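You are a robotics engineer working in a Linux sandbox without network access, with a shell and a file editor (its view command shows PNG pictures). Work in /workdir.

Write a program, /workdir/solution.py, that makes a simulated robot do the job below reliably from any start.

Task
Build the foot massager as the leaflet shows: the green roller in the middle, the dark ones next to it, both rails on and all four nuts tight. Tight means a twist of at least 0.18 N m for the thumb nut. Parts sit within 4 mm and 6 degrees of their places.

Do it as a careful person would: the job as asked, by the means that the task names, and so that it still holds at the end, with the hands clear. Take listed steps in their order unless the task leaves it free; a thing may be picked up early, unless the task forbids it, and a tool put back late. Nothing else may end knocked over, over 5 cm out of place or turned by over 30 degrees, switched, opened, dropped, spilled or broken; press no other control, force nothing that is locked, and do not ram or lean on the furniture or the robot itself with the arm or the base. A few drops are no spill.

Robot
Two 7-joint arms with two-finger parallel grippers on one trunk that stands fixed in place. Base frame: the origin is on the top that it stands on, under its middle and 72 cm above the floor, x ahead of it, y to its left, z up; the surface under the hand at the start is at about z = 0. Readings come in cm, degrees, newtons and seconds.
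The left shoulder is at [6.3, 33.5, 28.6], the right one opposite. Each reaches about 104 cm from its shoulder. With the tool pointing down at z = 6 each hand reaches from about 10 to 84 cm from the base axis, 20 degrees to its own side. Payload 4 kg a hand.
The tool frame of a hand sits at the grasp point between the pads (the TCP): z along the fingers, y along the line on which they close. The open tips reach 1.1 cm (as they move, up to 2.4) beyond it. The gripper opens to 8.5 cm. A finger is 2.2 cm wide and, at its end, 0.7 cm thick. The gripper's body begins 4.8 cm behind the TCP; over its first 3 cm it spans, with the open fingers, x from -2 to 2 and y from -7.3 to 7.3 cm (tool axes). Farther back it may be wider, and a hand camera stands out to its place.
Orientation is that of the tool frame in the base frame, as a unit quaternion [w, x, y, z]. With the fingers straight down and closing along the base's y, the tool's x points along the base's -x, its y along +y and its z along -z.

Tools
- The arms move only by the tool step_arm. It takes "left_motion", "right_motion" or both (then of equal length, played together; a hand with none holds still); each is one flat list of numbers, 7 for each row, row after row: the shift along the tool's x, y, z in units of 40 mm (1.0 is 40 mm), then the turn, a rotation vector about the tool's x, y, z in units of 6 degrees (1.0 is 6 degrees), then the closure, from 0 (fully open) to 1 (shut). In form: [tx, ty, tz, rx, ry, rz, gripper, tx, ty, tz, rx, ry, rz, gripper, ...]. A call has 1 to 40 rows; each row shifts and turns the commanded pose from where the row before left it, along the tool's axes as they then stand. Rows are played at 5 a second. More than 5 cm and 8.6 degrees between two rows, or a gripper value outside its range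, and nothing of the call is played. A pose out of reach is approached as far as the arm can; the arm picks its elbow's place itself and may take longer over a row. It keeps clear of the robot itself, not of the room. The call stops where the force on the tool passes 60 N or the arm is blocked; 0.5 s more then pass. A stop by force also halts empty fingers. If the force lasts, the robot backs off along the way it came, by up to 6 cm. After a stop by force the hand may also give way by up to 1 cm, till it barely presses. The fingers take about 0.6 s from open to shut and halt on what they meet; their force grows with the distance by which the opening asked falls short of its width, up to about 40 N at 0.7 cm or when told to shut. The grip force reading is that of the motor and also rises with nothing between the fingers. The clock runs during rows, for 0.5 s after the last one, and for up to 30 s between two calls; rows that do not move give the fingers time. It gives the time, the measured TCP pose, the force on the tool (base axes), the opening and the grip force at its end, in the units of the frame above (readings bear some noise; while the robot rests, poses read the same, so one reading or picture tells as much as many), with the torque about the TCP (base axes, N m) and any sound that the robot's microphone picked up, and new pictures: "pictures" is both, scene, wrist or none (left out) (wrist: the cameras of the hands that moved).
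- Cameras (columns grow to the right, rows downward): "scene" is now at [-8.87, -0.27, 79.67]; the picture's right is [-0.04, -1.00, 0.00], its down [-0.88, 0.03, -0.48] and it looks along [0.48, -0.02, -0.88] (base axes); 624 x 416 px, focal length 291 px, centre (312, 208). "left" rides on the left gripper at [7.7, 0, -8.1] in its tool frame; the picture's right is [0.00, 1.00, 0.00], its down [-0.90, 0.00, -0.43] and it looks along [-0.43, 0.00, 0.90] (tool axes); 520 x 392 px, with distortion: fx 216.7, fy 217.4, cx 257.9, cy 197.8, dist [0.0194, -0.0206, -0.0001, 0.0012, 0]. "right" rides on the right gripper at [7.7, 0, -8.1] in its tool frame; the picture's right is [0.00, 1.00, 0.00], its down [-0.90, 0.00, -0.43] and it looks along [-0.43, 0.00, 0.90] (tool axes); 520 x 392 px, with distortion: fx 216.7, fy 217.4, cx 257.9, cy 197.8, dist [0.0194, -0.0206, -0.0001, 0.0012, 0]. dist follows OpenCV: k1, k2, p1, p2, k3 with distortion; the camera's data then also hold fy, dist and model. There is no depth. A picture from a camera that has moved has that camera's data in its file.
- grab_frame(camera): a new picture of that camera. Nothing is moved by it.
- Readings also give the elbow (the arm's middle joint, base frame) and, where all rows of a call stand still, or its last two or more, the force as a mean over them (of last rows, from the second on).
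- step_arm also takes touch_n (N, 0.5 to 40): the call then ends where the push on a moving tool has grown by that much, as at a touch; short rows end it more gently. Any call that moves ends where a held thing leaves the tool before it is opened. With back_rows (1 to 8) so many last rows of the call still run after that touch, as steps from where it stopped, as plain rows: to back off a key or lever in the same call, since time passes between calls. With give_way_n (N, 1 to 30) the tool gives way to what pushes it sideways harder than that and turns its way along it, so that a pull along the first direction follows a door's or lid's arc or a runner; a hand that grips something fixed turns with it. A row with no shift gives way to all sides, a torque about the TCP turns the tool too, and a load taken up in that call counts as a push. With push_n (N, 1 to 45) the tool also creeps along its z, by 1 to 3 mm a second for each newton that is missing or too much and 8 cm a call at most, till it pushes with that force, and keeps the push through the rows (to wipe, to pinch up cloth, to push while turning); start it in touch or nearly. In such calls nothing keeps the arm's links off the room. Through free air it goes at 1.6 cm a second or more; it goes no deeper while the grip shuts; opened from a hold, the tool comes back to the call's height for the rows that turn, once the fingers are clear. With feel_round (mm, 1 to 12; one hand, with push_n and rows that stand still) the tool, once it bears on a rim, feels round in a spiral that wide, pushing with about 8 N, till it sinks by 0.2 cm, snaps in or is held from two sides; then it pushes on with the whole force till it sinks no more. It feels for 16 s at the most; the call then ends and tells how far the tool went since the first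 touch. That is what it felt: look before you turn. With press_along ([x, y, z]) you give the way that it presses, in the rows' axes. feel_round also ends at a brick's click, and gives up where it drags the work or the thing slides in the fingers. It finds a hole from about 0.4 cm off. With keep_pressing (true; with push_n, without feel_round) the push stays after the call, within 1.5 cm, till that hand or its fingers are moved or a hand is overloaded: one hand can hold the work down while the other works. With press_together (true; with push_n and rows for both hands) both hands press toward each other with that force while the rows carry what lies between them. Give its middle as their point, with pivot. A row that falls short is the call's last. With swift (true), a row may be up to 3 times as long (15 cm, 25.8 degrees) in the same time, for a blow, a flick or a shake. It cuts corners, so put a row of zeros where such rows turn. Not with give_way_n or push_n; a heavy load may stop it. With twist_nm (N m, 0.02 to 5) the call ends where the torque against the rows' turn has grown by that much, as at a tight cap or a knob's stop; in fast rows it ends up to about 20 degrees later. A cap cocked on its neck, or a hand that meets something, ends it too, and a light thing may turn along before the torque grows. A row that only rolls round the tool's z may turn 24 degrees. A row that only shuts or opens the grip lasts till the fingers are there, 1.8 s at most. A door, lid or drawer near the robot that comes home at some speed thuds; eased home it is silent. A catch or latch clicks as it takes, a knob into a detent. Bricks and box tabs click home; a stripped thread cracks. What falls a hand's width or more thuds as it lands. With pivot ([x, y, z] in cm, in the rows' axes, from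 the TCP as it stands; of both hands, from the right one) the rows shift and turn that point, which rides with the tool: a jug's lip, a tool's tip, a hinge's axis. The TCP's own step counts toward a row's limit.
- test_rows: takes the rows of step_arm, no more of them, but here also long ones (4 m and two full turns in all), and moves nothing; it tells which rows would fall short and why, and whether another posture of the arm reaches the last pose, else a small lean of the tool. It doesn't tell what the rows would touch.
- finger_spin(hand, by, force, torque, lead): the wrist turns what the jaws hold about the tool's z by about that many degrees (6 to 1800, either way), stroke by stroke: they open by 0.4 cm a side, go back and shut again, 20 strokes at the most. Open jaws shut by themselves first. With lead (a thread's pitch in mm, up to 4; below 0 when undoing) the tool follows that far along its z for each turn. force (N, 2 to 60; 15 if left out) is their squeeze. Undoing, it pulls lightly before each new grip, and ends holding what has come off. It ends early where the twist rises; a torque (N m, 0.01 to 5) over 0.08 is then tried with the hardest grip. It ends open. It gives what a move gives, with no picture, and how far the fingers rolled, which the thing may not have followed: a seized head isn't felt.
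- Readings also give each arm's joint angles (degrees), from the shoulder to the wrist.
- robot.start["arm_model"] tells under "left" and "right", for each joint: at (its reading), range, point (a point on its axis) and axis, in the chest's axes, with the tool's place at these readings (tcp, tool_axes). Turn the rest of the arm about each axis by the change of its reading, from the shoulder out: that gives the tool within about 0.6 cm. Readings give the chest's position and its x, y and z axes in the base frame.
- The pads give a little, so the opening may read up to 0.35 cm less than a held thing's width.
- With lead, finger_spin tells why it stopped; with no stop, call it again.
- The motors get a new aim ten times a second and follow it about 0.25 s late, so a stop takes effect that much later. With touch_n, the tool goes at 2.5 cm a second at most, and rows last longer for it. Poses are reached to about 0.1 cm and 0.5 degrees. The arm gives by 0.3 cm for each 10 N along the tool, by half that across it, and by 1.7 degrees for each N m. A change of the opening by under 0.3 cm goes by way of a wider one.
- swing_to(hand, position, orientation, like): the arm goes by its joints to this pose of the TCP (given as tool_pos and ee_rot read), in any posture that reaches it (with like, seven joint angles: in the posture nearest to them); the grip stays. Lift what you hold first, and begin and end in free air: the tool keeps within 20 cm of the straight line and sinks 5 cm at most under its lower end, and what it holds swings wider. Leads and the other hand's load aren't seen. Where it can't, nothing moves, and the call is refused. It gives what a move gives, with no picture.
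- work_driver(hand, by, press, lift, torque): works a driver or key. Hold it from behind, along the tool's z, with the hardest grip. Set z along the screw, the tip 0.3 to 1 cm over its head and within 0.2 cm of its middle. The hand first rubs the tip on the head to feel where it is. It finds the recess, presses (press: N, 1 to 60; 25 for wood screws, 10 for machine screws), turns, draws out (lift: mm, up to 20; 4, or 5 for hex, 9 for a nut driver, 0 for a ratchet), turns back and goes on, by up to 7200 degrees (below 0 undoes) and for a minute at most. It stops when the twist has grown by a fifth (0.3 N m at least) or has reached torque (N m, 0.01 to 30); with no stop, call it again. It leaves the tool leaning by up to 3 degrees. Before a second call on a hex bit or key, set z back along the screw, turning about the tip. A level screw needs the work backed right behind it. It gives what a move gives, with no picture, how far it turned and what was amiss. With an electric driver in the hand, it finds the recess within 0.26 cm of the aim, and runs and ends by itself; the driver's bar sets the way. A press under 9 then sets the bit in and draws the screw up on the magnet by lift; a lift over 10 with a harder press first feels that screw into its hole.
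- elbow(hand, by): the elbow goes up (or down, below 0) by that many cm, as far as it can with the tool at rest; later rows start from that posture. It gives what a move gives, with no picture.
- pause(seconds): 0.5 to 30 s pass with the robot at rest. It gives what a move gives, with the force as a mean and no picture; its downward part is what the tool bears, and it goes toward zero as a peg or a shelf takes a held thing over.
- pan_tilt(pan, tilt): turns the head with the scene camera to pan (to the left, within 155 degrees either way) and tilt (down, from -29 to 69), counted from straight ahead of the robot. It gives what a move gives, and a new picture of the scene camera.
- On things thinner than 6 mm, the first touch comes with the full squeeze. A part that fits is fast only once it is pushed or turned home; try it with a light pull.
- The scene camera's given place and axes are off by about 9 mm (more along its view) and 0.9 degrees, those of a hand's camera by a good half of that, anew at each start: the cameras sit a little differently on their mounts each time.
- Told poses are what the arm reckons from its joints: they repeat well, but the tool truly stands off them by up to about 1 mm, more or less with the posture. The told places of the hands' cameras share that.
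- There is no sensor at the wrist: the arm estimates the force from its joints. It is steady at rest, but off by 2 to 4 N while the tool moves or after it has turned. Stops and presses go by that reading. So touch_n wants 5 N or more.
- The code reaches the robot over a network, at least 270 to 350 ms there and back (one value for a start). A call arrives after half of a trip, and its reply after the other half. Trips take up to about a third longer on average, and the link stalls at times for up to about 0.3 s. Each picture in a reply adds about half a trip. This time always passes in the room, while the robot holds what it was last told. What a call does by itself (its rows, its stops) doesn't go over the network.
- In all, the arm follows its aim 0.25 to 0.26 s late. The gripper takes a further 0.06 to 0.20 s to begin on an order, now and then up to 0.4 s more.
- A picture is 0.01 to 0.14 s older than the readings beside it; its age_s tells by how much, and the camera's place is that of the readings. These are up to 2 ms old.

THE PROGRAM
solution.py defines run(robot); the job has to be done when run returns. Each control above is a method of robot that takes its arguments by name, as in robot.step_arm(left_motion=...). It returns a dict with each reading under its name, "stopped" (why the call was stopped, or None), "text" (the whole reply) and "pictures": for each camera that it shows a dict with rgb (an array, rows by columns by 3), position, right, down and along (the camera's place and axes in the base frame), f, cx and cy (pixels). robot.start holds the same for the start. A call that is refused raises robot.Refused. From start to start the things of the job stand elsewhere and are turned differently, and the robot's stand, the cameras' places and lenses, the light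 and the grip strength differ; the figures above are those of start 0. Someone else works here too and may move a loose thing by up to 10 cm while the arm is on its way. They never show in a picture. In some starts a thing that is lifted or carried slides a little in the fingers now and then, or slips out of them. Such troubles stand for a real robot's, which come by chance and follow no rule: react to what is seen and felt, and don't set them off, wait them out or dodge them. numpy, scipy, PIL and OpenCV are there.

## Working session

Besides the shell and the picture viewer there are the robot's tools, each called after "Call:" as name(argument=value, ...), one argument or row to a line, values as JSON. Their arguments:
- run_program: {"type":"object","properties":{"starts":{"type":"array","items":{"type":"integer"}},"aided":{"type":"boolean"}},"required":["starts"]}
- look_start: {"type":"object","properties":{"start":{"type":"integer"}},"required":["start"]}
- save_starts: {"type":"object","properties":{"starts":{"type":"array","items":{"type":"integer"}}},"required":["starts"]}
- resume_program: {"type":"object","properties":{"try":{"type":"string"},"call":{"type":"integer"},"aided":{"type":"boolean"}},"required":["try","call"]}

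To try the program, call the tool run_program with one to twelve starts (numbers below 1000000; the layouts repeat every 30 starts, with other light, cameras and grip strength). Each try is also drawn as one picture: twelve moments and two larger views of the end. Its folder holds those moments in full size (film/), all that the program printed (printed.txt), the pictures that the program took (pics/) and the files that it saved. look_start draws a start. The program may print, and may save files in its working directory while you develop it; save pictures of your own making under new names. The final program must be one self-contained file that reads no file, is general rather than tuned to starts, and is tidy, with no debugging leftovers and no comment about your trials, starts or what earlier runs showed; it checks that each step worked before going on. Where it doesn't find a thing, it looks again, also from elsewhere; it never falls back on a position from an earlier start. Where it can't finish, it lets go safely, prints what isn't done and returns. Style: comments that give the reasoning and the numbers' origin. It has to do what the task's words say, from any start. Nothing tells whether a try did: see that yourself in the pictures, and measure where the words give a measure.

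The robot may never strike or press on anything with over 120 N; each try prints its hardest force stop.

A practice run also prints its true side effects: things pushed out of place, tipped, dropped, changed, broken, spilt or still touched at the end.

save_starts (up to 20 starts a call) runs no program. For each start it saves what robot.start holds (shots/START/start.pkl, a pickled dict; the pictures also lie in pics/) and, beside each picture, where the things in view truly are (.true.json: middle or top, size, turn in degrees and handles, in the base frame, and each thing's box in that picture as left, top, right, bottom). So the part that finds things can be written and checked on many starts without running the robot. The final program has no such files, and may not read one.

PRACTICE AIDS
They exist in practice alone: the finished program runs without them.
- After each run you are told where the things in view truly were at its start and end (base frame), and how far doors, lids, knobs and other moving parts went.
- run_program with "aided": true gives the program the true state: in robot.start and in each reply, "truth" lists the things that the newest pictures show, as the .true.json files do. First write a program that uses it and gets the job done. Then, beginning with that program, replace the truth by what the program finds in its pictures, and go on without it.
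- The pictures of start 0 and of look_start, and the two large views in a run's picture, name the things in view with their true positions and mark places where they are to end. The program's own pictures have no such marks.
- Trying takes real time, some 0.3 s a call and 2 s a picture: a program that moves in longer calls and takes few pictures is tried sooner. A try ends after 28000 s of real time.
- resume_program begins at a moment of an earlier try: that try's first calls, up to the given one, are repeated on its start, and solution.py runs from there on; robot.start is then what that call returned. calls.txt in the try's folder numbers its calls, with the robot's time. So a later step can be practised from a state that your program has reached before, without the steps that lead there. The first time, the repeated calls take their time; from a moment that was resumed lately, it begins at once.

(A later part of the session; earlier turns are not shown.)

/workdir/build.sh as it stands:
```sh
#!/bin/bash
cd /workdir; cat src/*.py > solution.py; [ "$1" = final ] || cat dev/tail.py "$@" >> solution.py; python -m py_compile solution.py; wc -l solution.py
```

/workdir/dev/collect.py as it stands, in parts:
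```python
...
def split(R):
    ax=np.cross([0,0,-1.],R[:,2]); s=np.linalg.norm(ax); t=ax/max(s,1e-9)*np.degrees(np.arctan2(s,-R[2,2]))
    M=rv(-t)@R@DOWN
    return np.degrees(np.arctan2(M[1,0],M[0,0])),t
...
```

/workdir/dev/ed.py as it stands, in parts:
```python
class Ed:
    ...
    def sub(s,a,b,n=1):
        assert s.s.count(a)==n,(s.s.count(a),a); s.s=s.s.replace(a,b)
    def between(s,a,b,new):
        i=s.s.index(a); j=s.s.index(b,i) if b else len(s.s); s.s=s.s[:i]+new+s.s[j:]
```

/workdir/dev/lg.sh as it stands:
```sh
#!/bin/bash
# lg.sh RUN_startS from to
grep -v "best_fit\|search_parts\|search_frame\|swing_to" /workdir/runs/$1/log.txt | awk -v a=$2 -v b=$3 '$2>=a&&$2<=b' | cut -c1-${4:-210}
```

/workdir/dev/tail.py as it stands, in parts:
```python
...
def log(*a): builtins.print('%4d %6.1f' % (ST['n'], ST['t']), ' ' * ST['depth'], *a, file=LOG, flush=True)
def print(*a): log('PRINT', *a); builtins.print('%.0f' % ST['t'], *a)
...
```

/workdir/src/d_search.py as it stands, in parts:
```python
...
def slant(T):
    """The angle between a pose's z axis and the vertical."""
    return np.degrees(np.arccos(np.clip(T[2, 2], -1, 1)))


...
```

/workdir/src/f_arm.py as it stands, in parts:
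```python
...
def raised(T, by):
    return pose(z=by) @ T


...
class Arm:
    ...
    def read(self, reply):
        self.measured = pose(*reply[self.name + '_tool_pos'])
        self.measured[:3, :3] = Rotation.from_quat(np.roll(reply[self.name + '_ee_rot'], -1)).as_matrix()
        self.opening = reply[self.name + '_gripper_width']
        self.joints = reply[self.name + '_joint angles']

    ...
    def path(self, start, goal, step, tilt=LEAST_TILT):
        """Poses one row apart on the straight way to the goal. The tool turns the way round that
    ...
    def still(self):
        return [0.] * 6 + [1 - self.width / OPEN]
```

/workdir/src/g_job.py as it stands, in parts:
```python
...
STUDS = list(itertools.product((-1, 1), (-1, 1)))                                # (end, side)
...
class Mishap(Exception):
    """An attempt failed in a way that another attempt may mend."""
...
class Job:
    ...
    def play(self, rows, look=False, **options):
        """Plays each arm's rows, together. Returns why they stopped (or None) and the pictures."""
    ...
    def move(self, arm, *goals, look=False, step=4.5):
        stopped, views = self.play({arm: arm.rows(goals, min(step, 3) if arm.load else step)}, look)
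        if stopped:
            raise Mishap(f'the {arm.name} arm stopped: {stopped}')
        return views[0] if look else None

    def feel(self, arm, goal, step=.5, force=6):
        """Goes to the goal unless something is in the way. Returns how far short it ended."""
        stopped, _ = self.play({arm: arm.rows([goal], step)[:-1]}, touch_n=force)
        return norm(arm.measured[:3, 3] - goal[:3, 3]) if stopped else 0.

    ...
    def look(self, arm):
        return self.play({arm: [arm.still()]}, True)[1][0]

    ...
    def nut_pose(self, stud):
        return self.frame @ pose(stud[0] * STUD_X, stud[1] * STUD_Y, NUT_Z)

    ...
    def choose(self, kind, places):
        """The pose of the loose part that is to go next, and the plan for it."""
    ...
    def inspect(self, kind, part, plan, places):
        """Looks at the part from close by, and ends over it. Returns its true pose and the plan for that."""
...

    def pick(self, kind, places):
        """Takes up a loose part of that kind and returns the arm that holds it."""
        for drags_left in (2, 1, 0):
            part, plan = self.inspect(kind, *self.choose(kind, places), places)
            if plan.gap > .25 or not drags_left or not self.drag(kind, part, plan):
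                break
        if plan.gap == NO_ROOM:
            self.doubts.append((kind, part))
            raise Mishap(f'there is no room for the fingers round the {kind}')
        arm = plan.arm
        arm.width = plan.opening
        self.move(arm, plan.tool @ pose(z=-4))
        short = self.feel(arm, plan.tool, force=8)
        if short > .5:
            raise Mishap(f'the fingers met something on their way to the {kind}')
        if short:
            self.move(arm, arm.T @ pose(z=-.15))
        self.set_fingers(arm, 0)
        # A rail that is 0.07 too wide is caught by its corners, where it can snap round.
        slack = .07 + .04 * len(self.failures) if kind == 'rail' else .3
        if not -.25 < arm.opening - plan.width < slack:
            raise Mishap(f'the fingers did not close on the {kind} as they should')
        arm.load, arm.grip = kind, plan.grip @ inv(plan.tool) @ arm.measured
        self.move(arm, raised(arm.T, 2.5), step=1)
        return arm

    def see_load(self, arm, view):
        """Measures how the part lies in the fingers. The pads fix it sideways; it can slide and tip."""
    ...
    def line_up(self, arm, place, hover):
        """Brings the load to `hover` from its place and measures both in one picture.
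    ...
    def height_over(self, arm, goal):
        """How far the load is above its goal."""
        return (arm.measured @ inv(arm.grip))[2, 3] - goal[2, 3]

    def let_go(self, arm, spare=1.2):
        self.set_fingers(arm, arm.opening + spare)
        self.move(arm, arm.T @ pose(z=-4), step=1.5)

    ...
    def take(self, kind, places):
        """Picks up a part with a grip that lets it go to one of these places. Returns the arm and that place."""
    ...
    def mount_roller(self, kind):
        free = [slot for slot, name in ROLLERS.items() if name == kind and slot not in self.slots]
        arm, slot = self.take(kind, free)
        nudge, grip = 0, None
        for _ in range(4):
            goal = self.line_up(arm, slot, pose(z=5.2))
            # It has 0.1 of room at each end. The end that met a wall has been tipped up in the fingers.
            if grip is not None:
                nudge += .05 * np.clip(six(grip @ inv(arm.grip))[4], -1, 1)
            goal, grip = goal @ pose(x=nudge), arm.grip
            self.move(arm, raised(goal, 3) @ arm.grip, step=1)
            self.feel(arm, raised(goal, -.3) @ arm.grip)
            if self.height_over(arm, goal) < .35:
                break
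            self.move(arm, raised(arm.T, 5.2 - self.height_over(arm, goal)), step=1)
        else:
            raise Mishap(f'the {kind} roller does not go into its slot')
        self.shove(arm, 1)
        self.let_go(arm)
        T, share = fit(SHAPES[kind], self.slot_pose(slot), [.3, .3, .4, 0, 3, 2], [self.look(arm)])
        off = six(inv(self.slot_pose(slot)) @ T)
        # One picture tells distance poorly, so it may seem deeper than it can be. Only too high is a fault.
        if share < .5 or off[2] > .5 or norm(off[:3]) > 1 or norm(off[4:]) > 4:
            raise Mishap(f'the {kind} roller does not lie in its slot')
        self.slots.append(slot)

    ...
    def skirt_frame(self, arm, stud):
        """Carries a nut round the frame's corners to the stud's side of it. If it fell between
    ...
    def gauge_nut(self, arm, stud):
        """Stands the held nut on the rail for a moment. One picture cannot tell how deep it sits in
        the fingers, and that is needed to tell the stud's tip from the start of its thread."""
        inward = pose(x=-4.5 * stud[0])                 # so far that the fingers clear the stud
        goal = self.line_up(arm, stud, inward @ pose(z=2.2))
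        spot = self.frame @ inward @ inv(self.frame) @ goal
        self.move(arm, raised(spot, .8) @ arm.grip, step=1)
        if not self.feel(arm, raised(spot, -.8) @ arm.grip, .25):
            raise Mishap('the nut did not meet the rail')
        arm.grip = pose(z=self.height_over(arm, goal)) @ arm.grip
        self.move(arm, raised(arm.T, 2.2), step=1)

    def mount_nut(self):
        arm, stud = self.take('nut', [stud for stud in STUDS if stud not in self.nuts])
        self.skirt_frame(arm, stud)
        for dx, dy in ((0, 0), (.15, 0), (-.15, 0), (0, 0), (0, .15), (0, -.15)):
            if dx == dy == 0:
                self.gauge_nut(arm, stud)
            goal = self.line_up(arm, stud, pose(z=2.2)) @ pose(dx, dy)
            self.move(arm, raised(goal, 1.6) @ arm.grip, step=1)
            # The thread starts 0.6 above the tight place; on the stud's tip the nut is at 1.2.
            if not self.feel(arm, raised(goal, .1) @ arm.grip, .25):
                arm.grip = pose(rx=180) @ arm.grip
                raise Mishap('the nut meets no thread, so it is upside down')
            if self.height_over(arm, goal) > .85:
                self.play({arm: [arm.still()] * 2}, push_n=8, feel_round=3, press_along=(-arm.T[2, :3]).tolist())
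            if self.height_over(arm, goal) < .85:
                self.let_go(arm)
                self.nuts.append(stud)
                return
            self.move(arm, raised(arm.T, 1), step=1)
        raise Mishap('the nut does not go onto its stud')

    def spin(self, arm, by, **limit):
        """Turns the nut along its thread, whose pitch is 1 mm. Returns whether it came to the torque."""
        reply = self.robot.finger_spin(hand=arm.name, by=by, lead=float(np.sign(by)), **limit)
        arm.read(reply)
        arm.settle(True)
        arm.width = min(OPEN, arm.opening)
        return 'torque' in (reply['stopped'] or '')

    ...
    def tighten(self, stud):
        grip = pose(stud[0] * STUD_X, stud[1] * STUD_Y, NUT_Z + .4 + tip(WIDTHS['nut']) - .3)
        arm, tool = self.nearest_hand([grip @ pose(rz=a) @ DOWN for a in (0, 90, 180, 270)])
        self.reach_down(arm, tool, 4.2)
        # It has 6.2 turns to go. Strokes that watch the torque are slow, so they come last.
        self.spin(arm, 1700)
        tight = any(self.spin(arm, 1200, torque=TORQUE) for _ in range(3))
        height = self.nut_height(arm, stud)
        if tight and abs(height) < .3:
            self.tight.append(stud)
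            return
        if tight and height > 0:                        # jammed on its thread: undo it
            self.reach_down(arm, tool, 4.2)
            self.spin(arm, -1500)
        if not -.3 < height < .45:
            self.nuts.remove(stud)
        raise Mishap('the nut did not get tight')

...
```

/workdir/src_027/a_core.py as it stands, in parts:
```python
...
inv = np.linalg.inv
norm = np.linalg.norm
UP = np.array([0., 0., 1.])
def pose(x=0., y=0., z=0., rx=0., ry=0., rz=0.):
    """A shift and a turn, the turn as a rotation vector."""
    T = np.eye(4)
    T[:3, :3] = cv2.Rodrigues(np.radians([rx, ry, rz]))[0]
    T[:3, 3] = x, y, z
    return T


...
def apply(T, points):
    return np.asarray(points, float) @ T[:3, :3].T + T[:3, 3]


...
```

```bash
cd /workdir; dev/lg.sh 032_start222 995 1530 200 | grep -v "best_fit\|CALL finger\|fit_frame\|set_fingers\|STATE" | awk 'NR<=24 || (NR>40 && NR<75)'; echo; dev/lg.sh 032_start217 245 345 200 | grep -v "best_fit\|STATE" | head -48
```

```text
 255 1000.5   fit_loose [nut [v69 v70]] -> <23.44 -36.79 1.38 h-0.0 s0.0> 
 255 1000.5   plan [ nut [[-1 -1] [1 -1]] [right]] -> 3.7 right <24.06 -36.96 3.38 f-15.0 l18> grip[ 0.7  0.   2.  -0.  18.   0. ] w4.0 gap0.66 
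 257 1005.8   feel [ right] -> 0.00 <24.06 -36.96 3.38 f-15.0 l18> at <24.17 -36.98 3.34 f-15.1 l18>
 259 1009.0   > skirt_frame [ right [1 -1]] real 1650 cpu 105
 259 1009.0   > gauge_nut [ right [1 -1]] real 1650 cpu 105
 260 1012.4    CALL step_arm {'pictures': 'wrist'} stopped in row 12 (right hand): the held thing left the tool; the commanded pose is now the measured one {'stopped in row 12 (right hand)': 'the held
 260 1012.4  PRINT Trying again: the nut slipped out of the fingers.
 260 1012.4  > clear_up [] real 1656 cpu 105
 262 1016.0  > mount_nut [] real 1660 cpu 105
 262 1016.0   > survey [ nut] real 1660 cpu 105
 265 1033.5   plan [ nut [[-1 -1] [1 -1]] [left right]] -> 4.3 left <21.39 25.86 3.23 f-30.0 l18> grip[ 0.7  0.   2.  -0.  18.   0. ] w4.0 gap0.49 
 265 1033.5   plan [ nut [[-1 -1] [1 -1]] [left right]] -> 3.8 left <24.85 -26.77 3.49 f-0.0 l0> grip[0.  0.  2.1 0.  0.  0. ] w3.3 gap0.44 
 268 1047.0   fit_loose [nut [v78 v79]] -> <24.90 -26.84 1.72 h169.3 s55.0> 
 268 1047.0   plan [ nut [[-1 -1] [1 -1]] [left]] -> 26.6 left <25.58 -26.06 3.55 f-87.5 l30> grip[ 1.1  0.   1.8  0.  30.  -0. ] w4.0 gap-0.25 
 270 1064.5   CALL elbow {'hand': 'left', 'by': 40} None {'left hand out of reach, approached as far as the arm can': 'row 1'} [27.77, -23.6, 9.12] [44.5, 50.1, -18.2, 82.0, -21.8, 43.8, 47.2] 4.03
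 271 1065.5   fit_loose [nut [v78 v79 v81]] -> <24.90 -26.85 1.68 h169.2 s54.8> 
 271 1065.5   plan [ nut [[-1 -1] [1 -1]] [left]] -> 25.5 left <25.59 -26.08 3.51 f-87.6 l30> grip[ 1.1  0.   1.8  0.  30.  -0. ] w4.0 gap-0.25 
 271 1065.5   > drag [ nut <24.90 -26.85 1.68 h169.2 s54.8> 25.5 left <25.59 -26.08 3.51 f-87.6 l30> grip[ 1.1  0.   1.8  0.  30.  -0. ] w4.0 gap-0.25] real 1738 cpu 134
 271 1065.5  PRINT Trying again: there is no room for the fingers round the nut.
 271 1065.5  > clear_up [] real 1738 cpu 135
 273 1075.8  > mount_nut [] real 1749 cpu 135
 273 1075.8   > survey [ nut] real 1749 cpu 135
 279 1113.0   plan [ nut [[-1 -1] [1 -1]] [left right]] -> 5.3 left <21.40 25.69 3.36 f-30.0 l19> grip[ 0.7  0.   2.  -0.  18.   0. ] w4.0 gap0.63 
 279 1113.0   plan [ nut [[-1 -1] [1 -1]] [left right]] -> 4.7 left <24.85 -26.81 3.49 f-0.0 l1> grip[0.  0.  2.1 0.  0.  0. ] w3.3 gap0.46 
 306 1352.1   nut_height [ left [-1 -1]] -> -0.01 
 306 1352.1  > mount_nut [] real 2163 cpu 162
 306 1352.1   > survey [ nut] real 2163 cpu 162
 312 1386.4   plan [ nut [[1 -1]] [left right]] -> 4.1 left <24.88 -26.79 3.49 f-0.0 l0> grip[0.  0.  2.1 0.  0.  0. ] w3.3 gap0.46 
 315 1402.6   fit_loose [nut [v111 v112]] -> <24.81 -26.89 1.47 h-6.4 s53.2> 
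 315 1402.6   plan [ nut [[1 -1]] [left]] -> 26.7 left <25.54 -25.96 3.20 f-80.8 l34> grip[ 0.9  0.   1.9 -0.  24.   0. ] w4.0 gap-0.25 
 317 1417.4   CALL elbow {'hand': 'left', 'by': 40} None {'left hand out of reach, approached as far as the arm can': 'row 1'} [27.84, -23.06, 8.59] [46.2, 49.1, -10.3, 86.9, -39.6, 42.6, 57.7] 4.13
 318 1418.5   fit_loose [nut [v111 v112 v114]] -> <24.83 -26.89 1.54 h-6.6 s54.4> 
 318 1418.5   plan [ nut [[1 -1]] [left]] -> 26.0 left <25.37 -26.11 3.42 f-93.9 l27> grip[ 1.1  0.   1.8  0.  30.  -0. ] w4.0 gap-0.25 
 318 1418.5   > drag [ nut <24.83 -26.89 1.54 h-6.6 s54.4> 26.0 left <25.37 -26.11 3.42 f-93.9 l27> grip[ 1.1  0.   1.8  0.  30.  -0. ] w4.0 gap-0.25] real 2244 cpu 192
 318 1418.5  PRINT Trying again: there is no room for the fingers round the nut.
 318 1418.5  > clear_up [] real 2244 cpu 192
 320 1428.5  > mount_nut [] real 2251 cpu 192
 320 1428.5   > survey [ nut] real 2251 cpu 192
 326 1463.5   plan [ nut [[1 -1]] [left right]] -> 4.6 right <25.31 -26.78 3.39 f0.1 l12> grip[ 0.4  0.   2.1 -0.  12.   0. ] w3.3 gap0.34 
 329 1480.4   fit_loose [nut [v127 v128]] -> <24.95 -26.90 1.76 h170.5 s51.3> 
 329 1480.4   plan [ nut [[1 -1]] [right]] -> 14.9 right <24.02 -25.80 3.67 f34.5 l38> grip[ -1.6   0.    1.8   0.  -30.    0. ] w3.3 gap0.01 
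 330 1510.7   fit_loose [nut [v127 v128 v129]] -> <24.98 -26.88 1.74 h151.8 s53.7> 
 330 1510.7   plan [ nut [[1 -1]] [right]] -> 18.7 right <24.18 -25.74 3.68 f35.6 l38> grip[ -1.6   0.    1.8   0.  -30.    0. ] w4.0 gap-0.10 
 330 1510.7   > drag [ nut <24.98 -26.88 1.74 h151.8 s53.7> 18.7 right <24.18 -25.74 3.68 f35.6 l38> grip[ -1.6   0.    1.8   0.  -30.    0. ] w4.0 gap-0.10] real 2386 cpu 271

  76  248.8   fit_loose [toothed [v29 v30]] -> <39.41 -16.93 1.66 h0.4 s0.3> 
  76  248.8   plan [ toothed [2] [right]] -> 4.2 right <43.55 -16.40 3.44 f-0.4 l17> grip[ 4.2  0.   1.8 -0.   5.   0. ] w4.8 gap0.44 
  78  263.1   feel [ right] -> 0.00 <43.55 -16.40 3.44 f-0.4 l17> at <43.56 -16.48 3.42 f-0.5 l17>
  79  265.1   set_fingers [ right 0] -> None 3.45
  81  269.6   see_load [ right v31] -> None in tool [-4.12  0.    2.28 -0.02  4.16  0.15] 
  81  269.6   fit_frame [ [v31] [0.25 0.25 0.06 0.15 0.15 0.60]] -> [<32.75 -0.21 0.03 h-89.0 s0.0> 0.80] 
  83  273.3   feel [ right] -> 2.45 <37.23 -11.33 5.70 f1.2 l4> at <37.22 -11.37 8.15 f1.4 l4>
  83  273.3   height_over [ right] -> 2.16 
  83  273.3   height_over [ right] -> 2.16 
  85  276.4   see_load [ right v32] -> None in tool [-4.16 -0.04  2.37 -0.04  5.57 -0.32] 
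  85  276.4   fit_frame [ [v32] [0.25 0.25 0.06 0.15 0.15 0.60]] -> [<32.75 -0.19 0.02 h-89.0 s0.0> 0.83] 
  87  280.6   feel [ right] -> 2.36 <37.26 -11.39 5.67 f0.7 l6> at <37.27 -11.37 8.03 f0.8 l5>
  87  280.6   height_over [ right] -> 2.03 
  87  280.6   height_over [ right] -> 2.03 
  89  283.7   see_load [ right v33] -> None in tool [-4.27 -0.07  2.39 -0.04  6.92 -0.42] 
  89  283.7   fit_frame [ [v33] [0.25 0.25 0.06 0.15 0.15 0.60]] -> [<32.74 -0.20 0.00 h-89.0 s0.0> 0.83] 
  91  287.6   feel [ right] -> 2.24 <37.36 -11.43 5.56 f0.6 l7> at <37.27 -11.46 7.80 f0.3 l7>
  91  287.6   height_over [ right] -> 1.95 
  91  287.6   height_over [ right] -> 1.95 
  93  290.7   see_load [ right v34] -> None in tool [-4.37 -0.06  2.56 -0.01  9.51 -0.16] 
  93  290.7   fit_frame [ [v34] [0.25 0.25 0.06 0.15 0.15 0.60]] -> [<32.74 -0.18 0.00 h-89.0 s0.0> 0.81] 
  94  292.7   see_load [ right v35] -> None in tool [-4.34 -0.08  2.63  0.03 10.42  0.33] 
  94  292.7   fit_frame [ [v35] [0.25 0.25 0.06 0.15 0.15 0.60]] -> [<32.74 -0.20 0.01 h-89.0 s0.1> 0.85] 
  96  296.9   feel [ right] -> 2.21 <37.54 -11.37 5.51 f1.4 l10> at <37.54 -11.30 7.72 f1.4 l10>
  96  296.9   height_over [ right] -> 1.91 
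  96  296.9   height_over [ right] -> 1.91 
  97  298.8  PRINT Trying again: the toothed roller does not go into its slot.
  97  298.8  > clear_up [] real 519 cpu 90
  97  298.8   > put_down [ right] real 519 cpu 90
  98  300.4    free_spot [ right] -> <39.00 -28.76 2.25 h60.0 s0.0> 
 100  308.6    feel [ right 0.40] -> 0.00 <41.42 -24.68 3.86 f60.3 l10> at <41.40 -24.73 3.97 f60.2 l11>
 101  310.1    set_fingers [ right 4.96] -> None 4.99
 103  313.5   set_fingers [ right 5.99] -> None 6.0
 104  315.3  > mount_roller [ toothed] real 544 cpu 92
 104  315.3   > survey [ toothed] real 544 cpu 92
 105  318.6   plan [ toothed [2] [left right]] -> 2.1 right <39.22 -28.47 3.58 f60.3 l1> grip[0.  0.  1.4 0.  0.  0. ] w4.8 gap1.12 
 107  338.7   fit_loose [toothed [v38 v39]] -> <39.26 -28.47 2.18 h60.5 s0.9> 
 107  338.7   plan [ toothed [2] [right]] -> 2.1 right <39.25 -28.49 3.62 f60.5 l1> grip[0.  0.  1.4 0.  0.  0. ] w4.8 gap1.17 
```

```bash
cd /workdir; cat > dev/nutst.py <<'EOF'
import glob,re,sys,numpy as np
np.set_printoptions(precision=2,suppress=True,linewidth=200)
rows=[]
for f in sorted(sum((glob.glob(f'runs/{p}*/log.txt') for p in sys.argv[1:]),[])):
    L=open(f).read().split('> gauge_nut')[1:]
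    for seg in L:
        seg=re.split(r'> mount_|> tighten|PRINT',seg)[0]
        ev=[]
        for l in seg.split('\n'):
            m=re.search(r'see_load.*in tool \[([^\]]*)\]',l)
            if m: ev.append(('s',[float(x) for x in m.group(1).split()]))
            m=re.search(r'height_over.*-> ([-\d.]+)',l)
            if m: ev.append(('h',float(m.group(1))))
            if 'feel_round' in l: ev.append(('f',0))
        hs=[i for i,e in enumerate(ev) if e[0]=='h']
        if len(hs)<2: continue
        a=ev[hs[0]-1][1]; b=ev[hs[1]-1][1]
        rows.append((f.split('/')[1],ev[hs[0]][1],b[0]-a[0],b[1]-a[1],a[4],b[4]-a[4],[e[1] if e[0]=='h' else e[0] for e in ev[hs[1]:]]))
a=np.array([r[1:6]+(r[6][0],) for r in rows]); print(len(a)); print(np.percentile(a,[0,1,5,50,95,99,100],axis=0))
for r in rows:
    if abs(r[6][0]-.59)>.12 or abs(r[2])>.15: print(r[0],np.array(r[1:6]),r[6])
EOF
python dev/nutst.py 022 027 030 031 032
```

```text
185
[[ -0.3   -0.36  -0.1  -30.23  -1.11   0.51]
 [ -0.21  -0.33  -0.05 -11.6   -0.95   0.53]
 [ -0.12  -0.16  -0.03  -0.96  -0.62   0.54]
 [  0.01  -0.02   0.     5.79   0.18   0.6 ]
 [  0.14   0.11   0.04  25.63   1.34   1.2 ]
 [  0.37   0.21   0.05  43.22   1.74   1.25]
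 [  0.52   0.27   0.06  48.     2.03   1.57]]
022_start104 [-0.3  -0.02 -0.03  4.35 -0.8 ] [0.82, 0.82]
022_start108 [-0.25  0.27 -0.03  9.59  0.2 ] [0.56, 0.56]
022_start108 [-0.14  0.19 -0.03 15.17  0.46] [0.57, 0.57]
022_start110 [-0.03  0.02  0.03  1.15  0.63] [1.04, 'f', 0.46]
022_start111 [ 0.07 -0.16 -0.03 24.39  0.48] [1.19, 'f', 0.57]
022_start115 [ 0.01  0.03  0.02 -0.62 -0.43] [1.14, 'f', 0.57]
022_start116 [-0.05  0.05  0.01 11.42 -0.37] [1.21, 'f', 0.52]
022_start92 [-0.18  0.21  0.01 10.06  0.18] [0.54, 0.54]
022_start92 [-0.12  0.19  0.02  4.38  0.12] [0.53, 0.53]
027_start183 [ 0.38  0.08  0.05 42.59  0.87] [1.28, 'f', 0.67]
027_start195 [-0.01  0.02  0.   -0.44 -0.41] [1.14, 'f', 0.56]
027_start197 [ 0.33 -0.35  0.   18.07  0.05] [0.6, 0.6]
027_start197 [ 0.02 -0.06  0.   25.42  0.72] [1.19, 'f', 0.57]
027_start197 [  0.35  -0.22  -0.02 -11.78  -0.12] [1.12, 'f', 0.55]
027_start199 [0.   0.05 0.01 0.67 0.61] [1.24, 'f', 0.59]
027_start202 [-0.04  0.05  0.   -1.12 -0.9 ] [1.21, 'f', 0.58]
027_start202 [ 0.1  -0.07  0.02  0.83  0.67] [1.19, 'f', 0.54]
027_start204 [ 0.01 -0.04 -0.01 -0.64 -0.37] [1.16, 'f', 0.59]
027_start207 [ 0.06  0.03 -0.02 -0.38 -0.19] [1.1, 'f', 0.53]
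027_start209 [0.02 0.15 0.   0.69 0.41] [0.77, 0.77]
027_start209 [ 0.1  -0.11  0.   19.43  1.19] [1.21, 'f', 0.6]
030_start121 [-0.02  0.    0.    0.28 -0.06] [1.06, 'f', 0.56]
030_start181 [ 0.12 -0.17  0.01 18.83  0.94] [0.59, 0.59]
030_start183 [-0.05  0.07 -0.02 -0.08 -0.22] [1.22, 'f', 0.62]
030_start197 [  0.52  -0.36  -0.03 -11.56  -0.07] [0.57, 0.57]
031_start12 [ 0.01  0.05  0.01 19.98  1.45] [1.21, 'f', 0.61]
031_start7 [ 0.04 -0.06 -0.02  4.89 -0.39] [1.15, 'f', 0.53]
032_start210 [ 0.37 -0.31  0.   -0.02 -0.28] [0.62, 0.62]
032_start210 [ 0.08 -0.07  0.04 -0.96 -0.79] [1.1, 'f', 0.52]
032_start210 [-0.01  0.2  -0.02 -6.79 -0.16] [1.57, 'f', 0.98, 's', 1.0, 'f', 0.9, 's']
032_start211 [ 0.1  -0.18  0.   24.65 -0.02] [1.19, 'f', 0.59]
032_start214 [ 0.11 -0.27  0.02 10.1  -0.44] [0.58, 0.58]
032_start217 [-0.03  0.04 -0.01  5.28 -0.48] [1.2, 'f', 0.58]
032_start218 [-0.19  0.15 -0.05 -0.19  0.16] [0.63, 0.63]
032_start222 [ 0.03 -0.03  0.01 19.66  1.59] [1.22, 'f', 0.58]
032_start222 [  0.27  -0.15  -0.01 -30.23  -0.03] [0.65, 0.65]
032_start223 [-0.2   0.21 -0.02 -0.36 -0.06] [0.55, 0.55]
032_start223 [ 0.07 -0.17  0.04 28.06  2.03] [0.65, 0.65]
032_start226 [ 0.27 -0.33  0.01 24.42  0.58] [0.65, 0.65]
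```

```bash
cd /workdir; cp -r src src_032; python - <<'EOF'
import sys; sys.path.insert(0,'dev')
from ed import Ed
with Ed('src/g_job.py') as e:
    e.sub("nudge += .05 * np.clip(", "nudge += .12 * np.clip(")
    e.sub("""        arm.grip = pose(z=self.height_over(arm, goal)) @ arm.grip
        self.move(arm, raised(arm.T, 2.2), step=1)
""","""        arm.grip = pose(z=self.height_over(arm, goal)) @ arm.grip
        self.see_load(arm, self.look(arm))
        self.move(arm, raised(arm.T, 2.2), step=1)
""")
    e.between("""        for dx, dy in ((0, 0), (.15, 0), (-.15, 0), (0, 0), (0, .15), (0, -.15)):
            if dx == dy == 0:
""","""    def spin(self""","""        for dx, dy in ((0, 0), (0, 0), (0, 0), (.15, 0), (-.15, 0), (0, .15), (0, -.15)):
            self.gauge_nut(arm, stud)
            gauged = arm.grip
            goal = self.line_up(arm, stud, pose(z=2.2)) @ pose(dx, dy)
            if norm(apply(gauged @ inv(arm.grip), [0, 0, .9]) - [0, 0, .9]) > .13:     # its hole has moved: it slid
                continue
            if self.seat_nut(arm, goal):
                self.let_go(arm)
                self.nuts.append(stud)
                return
            self.move(arm, raised(arm.T, 1), step=1)
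        raise Mishap('the nut does not go onto its stud')

    def seat_nut(self, arm, goal):
        \"\"\"Lowers the nut onto the start of its thread. Returns whether it got there.
        That is 0.6 above its tight place; on the stud's tip it is at 1.2.\"\"\"
        self.move(arm, raised(goal, 1.8) @ arm.grip, step=1)
        if not self.feel(arm, raised(goal, .1) @ arm.grip, .25):
            arm.grip = pose(rx=180) @ arm.grip
            raise Mishap('the nut meets no thread, so it is upside down')
        touch = self.height_over(arm, goal)
        if touch > .9:
            self.play({arm: [arm.still()] * 2}, push_n=8, feel_round=3, press_along=(-arm.T[2, :3]).tolist())
        return self.height_over(arm, goal) < max(.9, min(touch - .45, 1.1))

""")
    e.sub("""        if not -.3 < height < .45:
            self.nuts.remove(stud)
""","""        if not -.3 < height < .9:                       # it is not on the thread at all
            self.nuts.remove(stud)
""")
    e.sub("""    def pick(self, kind, places):
        \"\"\"Takes up a loose part of that kind and returns the arm that holds it.\"\"\"
        for drags_left in (2, 1, 0):
            part, plan = self.inspect(kind, *self.choose(kind, places), places)
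""","""    def leave_on_stud(self, nut, studs):
        \"\"\"A nut that has got onto a stud may have caught the thread, and would lift the frame with it.
        It is left there to be tightened. One that lies beside a stud is at least 1.6 from it.\"\"\"
        for stud in studs:
            off = nut[:3, 3] - self.nut_pose(stud)[:3, 3]
            if norm(off[:2]) < 1 and off[2] < 1 and slant(nut) < 20:
                self.nuts.append(stud)
                raise Mishap('the nut is on a stud already')

    def pick(self, kind, places):
        \"\"\"Takes up a loose part of that kind and returns the arm that holds it.\"\"\"
        for drags_left in (2, 1, 0):
            part, plan = self.inspect(kind, *self.choose(kind, places), places)
            if kind == 'nut':
                self.leave_on_stud(part, places)
""")
EOF
cat dev/ed.py; sed -n '/def gauge_nut/,/def spin/p' src/g_job.py; grep search_frame runs/032_start210/log.txt | cut -c1-120; cat dev/mkresume.py | head -30
```

```text
class Ed:
    def __init__(s,f): s.f='/workdir/'+f; s.s=open(s.f).read()
    def __enter__(s): return s
    def __exit__(s,t,*a):
        if t is None: open(s.f,'w').write(s.s)
    def sub(s,a,b,n=1):
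        assert s.s.count(a)==n,(s.s.count(a),a); s.s=s.s.replace(a,b)
    def between(s,a,b,new):
        i=s.s.index(a); j=s.s.index(b,i) if b else len(s.s); s.s=s.s[:i]+new+s.s[j:]
    def gauge_nut(self, arm, stud):
        """Stands the held nut on the rail for a moment. One picture cannot tell how deep it sits in
        the fingers, and that is needed to tell the stud's tip from the start of its thread."""
        inward = pose(x=-4.5 * stud[0])                 # so far that the fingers clear the stud
        goal = self.line_up(arm, stud, inward @ pose(z=2.2))
        spot = self.frame @ inward @ inv(self.frame) @ goal
        self.move(arm, raised(spot, .8) @ arm.grip, step=1)
        if not self.feel(arm, raised(spot, -.8) @ arm.grip, .25):
            raise Mishap('the nut did not meet the rail')
        arm.grip = pose(z=self.height_over(arm, goal)) @ arm.grip
        self.see_load(arm, self.look(arm))
        self.move(arm, raised(arm.T, 2.2), step=1)

    def mount_nut(self):
        arm, stud = self.take('nut', [stud for stud in STUDS if stud not in self.nuts])
        self.skirt_frame(arm, stud)
        for dx, dy in ((0, 0), (0, 0), (0, 0), (.15, 0), (-.15, 0), (0, .15), (0, -.15)):
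            self.gauge_nut(arm, stud)
            gauged = arm.grip
            goal = self.line_up(arm, stud, pose(z=2.2)) @ pose(dx, dy)
            if norm(apply(gauged @ inv(arm.grip), [0, 0, .9]) - [0, 0, .9]) > .13:     # its hole has moved: it slid
                continue
            if self.seat_nut(arm, goal):
                self.let_go(arm)
                self.nuts.append(stud)
                return
            self.move(arm, raised(arm.T, 1), step=1)
        raise Mishap('the nut does not go onto its stud')

    def seat_nut(self, arm, goal):
        """Lowers the nut onto the start of its thread. Returns whether it got there.
        That is 0.6 above its tight place; on the stud's tip it is at 1.2."""
        self.move(arm, raised(goal, 1.8) @ arm.grip, step=1)
        if not self.feel(arm, raised(goal, .1) @ arm.grip, .25):
            arm.grip = pose(rx=180) @ arm.grip
            raise Mishap('the nut meets no thread, so it is upside down')
        touch = self.height_over(arm, goal)
        if touch > .9:
            self.play({arm: [arm.still()] * 2}, push_n=8, feel_round=3, press_along=(-arm.T[2, :3]).tolist())
        return self.height_over(arm, goal) < max(.9, min(touch - .45, 1.1))

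    def spin(self, arm, by, **limit):
   1    6.1   search_frame [ [v0 v1]] -> True <37.07 2.86 0.00 h-85.8 s0.0>
 152  413.8    search_frame [ [v49 v50]] -> True <36.27 3.21 0.00 h-86.0 s0.0>
 245 1185.1    search_frame [ [v70 v71]] -> True <36.33 3.20 0.00 h-86.0 s0.0>
 270 1257.7    search_frame [ [v81 v82]] -> True <33.23 3.80 0.00 h-76.2 s0.0>
 282 1315.7    search_frame [ [v88 v89]] -> True <33.34 3.90 0.00 h-76.7 s0.0>
 291 1344.5    search_frame [ [v92 v93]] -> True <33.04 3.72 0.00 h-75.4 s0.0>
 304 1399.5    search_frame [ [v100 v101]] -> True <32.62 3.63 0.00 h-74.0 s0.0>
 311 1449.3    search_frame [ [v106 v107]] -> True <32.60 3.65 0.00 h-74.0 s0.0>
 326 1533.3    search_frame [ [v121 v122]] -> True <32.09 3.81 0.00 h-66.3 s0.0>
 337 1579.1    search_frame [ [v127 v128]] -> True <33.47 0.58 0.00 h-66.2 s0.0>
 348 1621.3    search_frame [ [v135 v136]] -> True <33.34 -2.27 0.00 h-49.6 s0.0>
import sys,base64
run,call=sys.argv[1:3]
b=base64.b64encode(open(f'/workdir/runs/{run}/state/{call}.pkl','rb').read()).decode()
open('/workdir/dev/resume.py','w').write(f'''
import base64
def _resume(self):
    own, arms = pickle.loads(base64.b64decode({b!r}))
    self.__dict__.update(own); ST['n'] = {call}
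    for a, d in zip(self.arms, arms): a.__dict__.update(d)
Job.get_bearings = _resume
''')
```

```bash
cd /workdir; python - <<'EOF'
import sys; sys.path.insert(0,'dev')
from ed import Ed
with Ed('src/g_job.py') as e:
    e.between("    def mount_nut(self):","    def spin(self",'''    def aim_nut(self, arm, stud):
        """Brings the nut over its stud with its depth known, and returns its goal.
        If its hole has moved in the picture since it was gauged, it has slid in the fingers."""
        for _ in range(3):
            self.gauge_nut(arm, stud)
            gauged, goal = arm.grip, self.line_up(arm, stud, pose(z=2.2))
            if norm(apply(gauged @ inv(arm.grip), .9 * UP) - .9 * UP) < .13:
                break
        return goal

    def seat_nut(self, arm, goal):
        """Lowers the nut to the start of its thread, and returns whether it got there.
        That is 0.6 above its tight place; on the stud's tip it is at 1.2, and then sinks by 0.6."""
        self.move(arm, raised(goal, 1.7) @ arm.grip, step=1)
        if not self.feel(arm, raised(goal, .1) @ arm.grip, .25):
            arm.grip = pose(rx=180) @ arm.grip
            raise Mishap('the nut meets no thread, so it is upside down')
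        touch = self.height_over(arm, goal)
        if touch > .9:
            self.play({arm: [arm.still()] * 2}, push_n=8, feel_round=3, press_along=(-arm.T[2, :3]).tolist())
        return self.height_over(arm, goal) < np.clip(touch - .45, .9, 1.1)

    def mount_nut(self):
        arm, stud = self.take('nut', [stud for stud in STUDS if stud not in self.nuts])
        self.skirt_frame(arm, stud)
        for dx, dy in ((0, 0), (0, 0), (.15, 0), (-.15, 0), (0, .15), (0, -.15)):
            if self.seat_nut(arm, self.aim_nut(arm, stud) @ pose(dx, dy)):
                self.let_go(arm)
                self.nuts.append(stud)
                return
            self.move(arm, raised(arm.T, 1), step=1)
        raise Mishap('the nut does not go onto its stud')

''')
EOF
cat > dev/slide.py <<'EOF'

# practice only: falsifies the nut's gauged depth, and forgets a seated nut, now and then
SL = {'rng': None}
def _rng(self):
    if SL['rng'] is None: SL['rng'] = np.random.default_rng(int(abs(self.robot.start['pictures']['scene']['f']) * 1000) + 2)
    return SL['rng']
_gauge, _mount = Job.gauge_nut, Job.mount_nut
def _g(self, arm, stud):
    _gauge(self, arm, stud)
    if _rng(self).random() < .35:
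        s = _rng(self).uniform(.15, .5); log('SLIDE', s); arm.grip = pose(z=-s) @ arm.grip
def _m(self):
    _mount(self)
    if _rng(self).random() < .4:
        log('FORGET'); self.nuts.pop(); raise Mishap('forgotten')
Job.gauge_nut, Job.mount_nut = _g, _m
EOF
./build.sh dev/quick.py dev/slide.py
```

```text
1823 solution.py
```

Call:
run_program(
  starts=[210,217,197,181],
  aided=true,
)

```text
start 210: the program ran to its end; ended at 781 s after 262 calls; force stops 0; side effects: none; picture: runs/033_start210/film.png
truly, at the start (base frame, cm): massager frame middle [36.3, 3.3, 3.5], turned -86.0 degrees; ribbed roller middle [40.0, 39.4, 2.9], turned -90.0 degrees; toothed roller middle [40.0, 33.2, 2.9], turned -90.0 degrees; ribbed roller middle [40.0, 27.0, 2.9], turned -90.0 degrees; cover rail middle [36.0, 46.5, 2.2], turned 0.0 degrees; toothed roller middle [40.0, -17.0, 2.9], turned -90.0 degrees; jade roller middle [40.0, -23.2, 2.9], turned -90.0 degrees; cover rail middle [34.5, -40.5, 1.5], turned -22.0 degrees; thumb nut middle [26.0, 28.0, 1.4], turned -90.0 degrees; thumb nut middle [26.0, 36.0, 1.4], turned -90.0 degrees; thumb nut middle [26.0, -18.0, 1.4], turned -90.0 degrees; thumb nut middle [26.8, -23.6, 1.4], turned -132.0 degrees; rechargeable battery middle [64.2, 20.5, 31.5], turned 90.0 degrees; coat buttons drawer middle [67.7, 18.8, 37.0], slid to 0.0 (shut 0.0, open 9.0); flat batteries drawer middle [67.7, 18.8, 30.4], slid to 0.0 (shut 0.0, open 9.0); hose washers drawer middle [67.7, 0.4, 37.0], slid to 0.0 (shut 0.0, open 9.0)
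truly, at the end (base frame, cm): massager frame middle [36.3, 3.3, 3.5], turned -86.0 degrees; ribbed roller middle [35.9, 8.9, 4.0], turned -86.0 degrees; toothed roller middle [35.6, 14.4, 4.0], turned -86.0 degrees; ribbed roller middle [36.8, -2.3, 4.0], turned -86.0 degrees; cover rail middle [43.8, 3.8, 5.3], turned -86.0 degrees; toothed roller middle [37.2, -7.9, 4.0], turned -86.0 degrees; jade roller middle [36.4, 3.3, 4.0], turned -86.0 degrees; cover rail middle [28.9, 2.8, 5.3], turned 94.0 degrees; thumb nut middle [29.5, -5.6, 7.2], turned -152.0 degrees; thumb nut middle [28.3, 11.1, 7.2], turned -80.0 degrees; thumb nut middle [44.3, -4.6, 7.2], turned -125.0 degrees; thumb nut middle [43.1, 12.2, 7.2], turned -63.0 degrees; flat batteries drawer middle [67.7, 18.8, 30.4], slid to 0.0 (shut 0.0, open 9.0); green roller tray middle [36.0, 36.3, 1.6], turned -90.0 degrees; green spares tray middle [36.0, -26.5, 1.6], turned -90.0 degrees; coat buttons drawer middle [67.7, 18.8, 37.0], slid to 0.0 (shut 0.0, open 9.0)
truly, parts that move: coat buttons drawer slides from 0 (shut) to 90 (open) mm: 0 at the start, 0 to 0 on the way, 0 at the end; flat batteries drawer slides from 0 (shut) to 90 (open) mm: 0 at the start, 0 to 0 on the way, 0 at the end; hose washers drawer slides from 0 (shut) to 90 (open) mm: 0 at the start, 0 to 0 on the way, 0 at the end; spare pegs drawer slides from 0 (shut) to 90 (open) mm: 0 at the start, 0 to 0 on the way, 0 at the end; odds and ends drawer slides from 0 (shut) to 90 (open) mm: 0 at the start, 0 to 0 on the way, 0 at the end; spare batteries drawer slides from 0 (shut) to 90 (open) mm: 0 at the start, 0 to 0 on the way, 0 at the end; rubber bands drawer slides from 0 (shut) to 90 (open) mm: 0 at the start, 0 to 0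 on the way, 0 at the end
130 Trying again: the ribbed slipped out of the fingers.
548 Trying again: forgotten.
618 Trying again: the nut is on a stud already.
780 The foot massager is built.

start 217: the program ran to its end; ended at 718 s after 258 calls; force stops 0; side effects: none; picture: runs/033_start217/film.png
truly, at the start (base frame, cm): massager frame middle [32.8, -0.2, 3.5], turned -89.0 degrees; ribbed roller middle [40.0, 34.4, 2.9], turned -90.0 degrees; toothed roller middle [40.0, 28.2, 2.9], turned -90.0 degrees; ribbed roller middle [40.0, 22.0, 2.9], turned -90.0 degrees; cover rail middle [36.0, 41.5, 2.2], turned 0.0 degrees; toothed roller middle [39.4, -16.9, 1.7], turned -90.0 degrees; jade roller middle [40.0, -28.2, 2.9], turned -90.0 degrees; cover rail middle [31.7, -48.3, 1.1], turned 17.0 degrees; thumb nut middle [26.0, 23.0, 1.4], turned -90.0 degrees; thumb nut middle [26.0, 31.0, 1.4], turned -90.0 degrees; thumb nut middle [28.6, -25.9, 1.4], turned 32.0 degrees; thumb nut middle [24.7, -37.9, 1.4], turned 91.0 degrees; coat buttons drawer middle [67.7, 13.8, 37.0], slid to 0.0 (shut 0.0, open 9.0); flat batteries drawer middle [67.7, 13.8, 30.4], slid to 0.0 (shut 0.0, open 9.0); hose washers drawer middle [67.7, -4.6, 37.0], slid to 0.0 (shut 0.0, open 9.0); rubber bands drawer middle [67.7, -4.6, 30.4], slid to 0.0 (shut 0.0, open 9.0)
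truly, at the end (base frame, cm): massager frame middle [32.8, -0.2, 3.5], turned -89.0 degrees; ribbed roller middle [32.8, 5.4, 4.0], turned -89.0 degrees; toothed roller middle [32.7, 11.0, 4.0], turned -89.0 degrees; ribbed roller middle [33.0, -5.8, 4.0], turned -89.0 degrees; cover rail middle [40.3, 0.0, 5.3], turned -89.0 degrees; toothed roller middle [33.1, -11.4, 4.0], turned -89.0 degrees; jade roller middle [32.9, -0.2, 4.0], turned -89.0 degrees; cover rail middle [25.4, -0.2, 5.3], turned -89.0 degrees; thumb nut middle [40.3, -8.4, 7.2], turned -156.0 degrees; thumb nut middle [40.1, 8.4, 7.2], turned -81.0 degrees; thumb nut middle [25.5, -8.7, 7.2], turned 24.0 degrees; thumb nut middle [25.3, 8.1, 7.2], turned 159.0 degrees; green roller tray middle [36.0, 31.5, 1.6], turned -90.0 degrees; green spares tray middle [36.0, -31.5, 1.6], turned -90.0 degrees; flat batteries drawer middle [67.7, 13.8, 30.4], slid to 0.0 (shut 0.0, open 9.0); odds and ends drawer middle [67.7, -13.8, 30.4], slid to 0.0 (shut 0.0, open 9.0)
truly, parts that move: coat buttons drawer slides from 0 (shut) to 90 (open) mm: 0 at the start, 0 to 0 on the way, 0 at the end; flat batteries drawer slides from 0 (shut) to 90 (open) mm: 0 at the start, 0 to 0 on the way, 0 at the end; hose washers drawer slides from 0 (shut) to 90 (open) mm: 0 at the start, 0 to 0 on the way, 0 at the end; rubber bands drawer slides from 0 (shut) to 90 (open) mm: 0 at the start, 0 to 0 on the way, 0 at the end; spare pegs drawer slides from 0 (shut) to 90 (open) mm: 0 at the start, 0 to 0 on the way, 0 at the end; odds and ends drawer slides from 0 (shut) to 90 (open) mm: 0 at the start, 0 to 0 on the way, 0 at the end
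676 Trying again: forgotten.
712 Trying again: the nut is on a stud already.
717 The foot massager is built.

start 197: the program ran to its end; ended at 746 s after 255 calls; force stops 0; side effects: none; picture: runs/033_start197/film.png
truly, at the start (base frame, cm): massager frame middle [28.5, 0.0, 3.5], turned -90.0 degrees; ribbed roller middle [35.0, 34.4, 2.9], turned -90.0 degrees; toothed roller middle [35.0, 28.2, 2.9], turned -90.0 degrees; ribbed roller middle [35.0, 22.0, 2.9], turned -90.0 degrees; cover rail middle [31.0, 41.5, 2.2], turned 0.0 degrees; toothed roller middle [35.9, -16.8, 1.7], turned -90.0 degrees; jade roller middle [37.4, -33.0, 2.2], turned -80.0 degrees; cover rail middle [25.8, -46.4, 1.4], turned -89.0 degrees; thumb nut middle [21.0, 23.0, 1.4], turned -90.0 degrees; thumb nut middle [21.0, 31.0, 1.4], turned -90.0 degrees; thumb nut middle [23.8, -28.4, 1.4], turned 179.0 degrees; thumb nut middle [20.4, -37.8, 1.4], turned -4.0 degrees; flat batteries drawer middle [62.7, 13.8, 30.4], slid to 0.0 (shut 0.0, open 9.0); coat buttons drawer middle [62.7, 13.8, 37.0], slid to 0.0 (shut 0.0, open 9.0); spare batteries drawer middle [62.7, -13.8, 37.0], slid to 0.0 (shut 0.0, open 9.0); odds and ends drawer middle [62.7, -13.8, 30.4], slid to 0.0 (shut 0.0, open 9.0)
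truly, at the end (base frame, cm): massager frame middle [28.5, 0.0, 3.5], turned -90.0 degrees; ribbed roller middle [28.6, 5.7, 4.0], turned -90.0 degrees; toothed roller middle [28.5, 11.2, 4.0], turned -90.0 degrees; ribbed roller middle [28.6, -5.6, 4.0], turned -90.0 degrees; cover rail middle [36.0, 0.0, 5.3], turned -90.0 degrees; toothed roller middle [28.6, -11.1, 4.0], turned -90.0 degrees; jade roller middle [28.6, 0.0, 4.0], turned -90.0 degrees; cover rail middle [21.1, 0.0, 5.3], turned 90.0 degrees; thumb nut middle [35.9, -8.4, 7.2], turned -157.0 degrees; thumb nut middle [21.1, 8.4, 7.2], turned -67.0 degrees; thumb nut middle [35.9, 8.4, 7.2], turned -156.0 degrees; thumb nut middle [21.1, -8.4, 7.2], turned -49.0 degrees; flat batteries drawer middle [62.7, 13.8, 30.4], slid to 0.0 (shut 0.0, open 9.0); odds and ends drawer middle [62.7, -13.8, 30.4], slid to 0.0 (shut 0.0, open 9.0); coat buttons drawer middle [62.7, 13.8, 37.0], slid to 0.0 (shut 0.0, open 9.0); spare batteries drawer middle [62.7, -13.8, 37.0], slid to 0.0 (shut 0.0, open 9.0)
truly, parts that move: flat batteries drawer slides from 0 (shut) to 90 (open) mm: 0 at the start, 0 to 0 on the way, 0 at the end; coat buttons drawer slides from 0 (shut) to 90 (open) mm: 0 at the start, 0 to 0 on the way, 0 at the end; spare batteries drawer slides from 0 (shut) to 90 (open) mm: 0 at the start, 0 to 0 on the way, 0 at the end; odds and ends drawer slides from 0 (shut) to 90 (open) mm: 0 at the start, 0 to 0 on the way, 0 at the end; spare pegs drawer slides from 0 (shut) to 90 (open) mm: 0 at the start, 0 to 0 on the way, 0 at the end; rubber bands drawer slides from 0 (shut) to 90 (open) mm: 0 at the start, 0 to 0 on the way, 0 at the end; hose washers drawer slides from 0 (shut) to 90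 (open) mm: 0 at the start, 0 to 0 on the way, 0 at the end
575 Trying again: forgotten.
604 Trying again: the nut is on a stud already.
658 Trying again: forgotten.
685 Trying again: the nut is on a stud already.
745 The foot massager is built.

start 181: the program ran to its end; ended at 764 s after 264 calls; force stops 0; side effects: none; picture: runs/033_start181/film.png
truly, at the start (base frame, cm): massager frame middle [28.1, -0.1, 3.5], turned -88.0 degrees; ribbed roller middle [35.0, 34.4, 2.9], turned -90.0 degrees; toothed roller middle [35.0, 28.2, 2.9], turned -90.0 degrees; ribbed roller middle [35.0, 22.0, 2.9], turned -90.0 degrees; cover rail middle [31.0, 41.5, 2.2], turned 0.0 degrees; toothed roller middle [35.0, -22.0, 2.9], turned -90.0 degrees; jade roller middle [35.0, -28.2, 2.9], turned -90.0 degrees; cover rail middle [37.6, -44.0, 1.5], turned -113.0 degrees; thumb nut middle [21.0, 23.0, 1.4], turned -90.0 degrees; thumb nut middle [21.0, 31.0, 1.4], turned -90.0 degrees; thumb nut middle [19.6, -16.8, 1.1], turned 124.0 degrees; thumb nut middle [19.9, -36.0, 1.4], turned -16.0 degrees; hose washers drawer middle [62.7, -4.6, 37.0], slid to 0.0 (shut 0.0, open 9.0); rubber bands drawer middle [62.7, -4.6, 30.4], slid to 0.0 (shut 0.0, open 9.0); spare batteries drawer middle [62.7, -13.8, 37.0], slid to 0.0 (shut 0.0, open 9.0); odds and ends drawer middle [62.7, -13.8, 30.4], slid to 0.0 (shut 0.0, open 9.0)
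truly, at the end (base frame, cm): massager frame middle [28.1, -0.1, 3.5], turned -88.0 degrees; ribbed roller middle [28.0, 5.5, 4.0], turned -88.0 degrees; toothed roller middle [27.8, 11.0, 4.0], turned -88.0 degrees; ribbed roller middle [28.4, -5.7, 4.0], turned -88.0 degrees; cover rail middle [35.6, 0.0, 5.3], turned -88.0 degrees; toothed roller middle [28.5, -11.3, 4.0], turned -88.0 degrees; jade roller middle [28.2, -0.2, 4.0], turned -88.0 degrees; cover rail middle [20.8, -0.3, 5.3], turned 92.0 degrees; thumb nut middle [35.8, -8.3, 7.2], turned -156.0 degrees; thumb nut middle [35.2, 8.5, 7.2], turned -125.0 degrees; thumb nut middle [20.4, 8.0, 7.2], turned 174.0 degrees; thumb nut middle [21.0, -8.8, 7.2], turned 24.0 degrees; flat batteries drawer middle [62.7, 13.8, 30.4], slid to 0.0 (shut 0.0, open 9.0); odds and ends drawer middle [62.7, -13.8, 30.4], slid to 0.0 (shut 0.0, open 9.0); coat buttons drawer middle [62.7, 13.8, 37.0], slid to 0.0 (shut 0.0, open 9.0); spare batteries drawer middle [62.7, -13.8, 37.0], slid to 0.0 (shut 0.0, open 9.0)
truly, parts that move: hose washers drawer slides from 0 (shut) to 90 (open) mm: 0 at the start, 0 to 0 on the way, 0 at the end; rubber bands drawer slides from 0 (shut) to 90 (open) mm: 0 at the start, 0 to 0 on the way, 0 at the end; spare batteries drawer slides from 0 (shut) to 90 (open) mm: 0 at the start, 0 to 0 on the way, 0 at the end; odds and ends drawer slides from 0 (shut) to 90 (open) mm: 0 at the start, 0 to 0 on the way, 0 at the end; flat batteries drawer slides from 0 (shut) to 90 (open) mm: 0 at the start, 0 to 0 on the way, 0 at the end; coat buttons drawer slides from 0 (shut) to 90 (open) mm: 0 at the start, 0 to 0 on the way, 0 at the end; spare pegs drawer slides from 0 (shut) to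 90 (open) mm: 0 at the start, 0 to 0 on the way, 0 at the end; tap washers drawer slides from 0 (shut) to 90 (open) mm: 0 at the start, 0 to 0 on the way, 0 at the end
509 Trying again: forgotten.
542 Trying again: the nut is on a stud already.
636 Trying again: forgotten.
667 Trying again: the nut is on a stud already.
726 Trying again: forgotten.
756 Trying again: the nut is on a stud already.
764 The foot massager is built.
```

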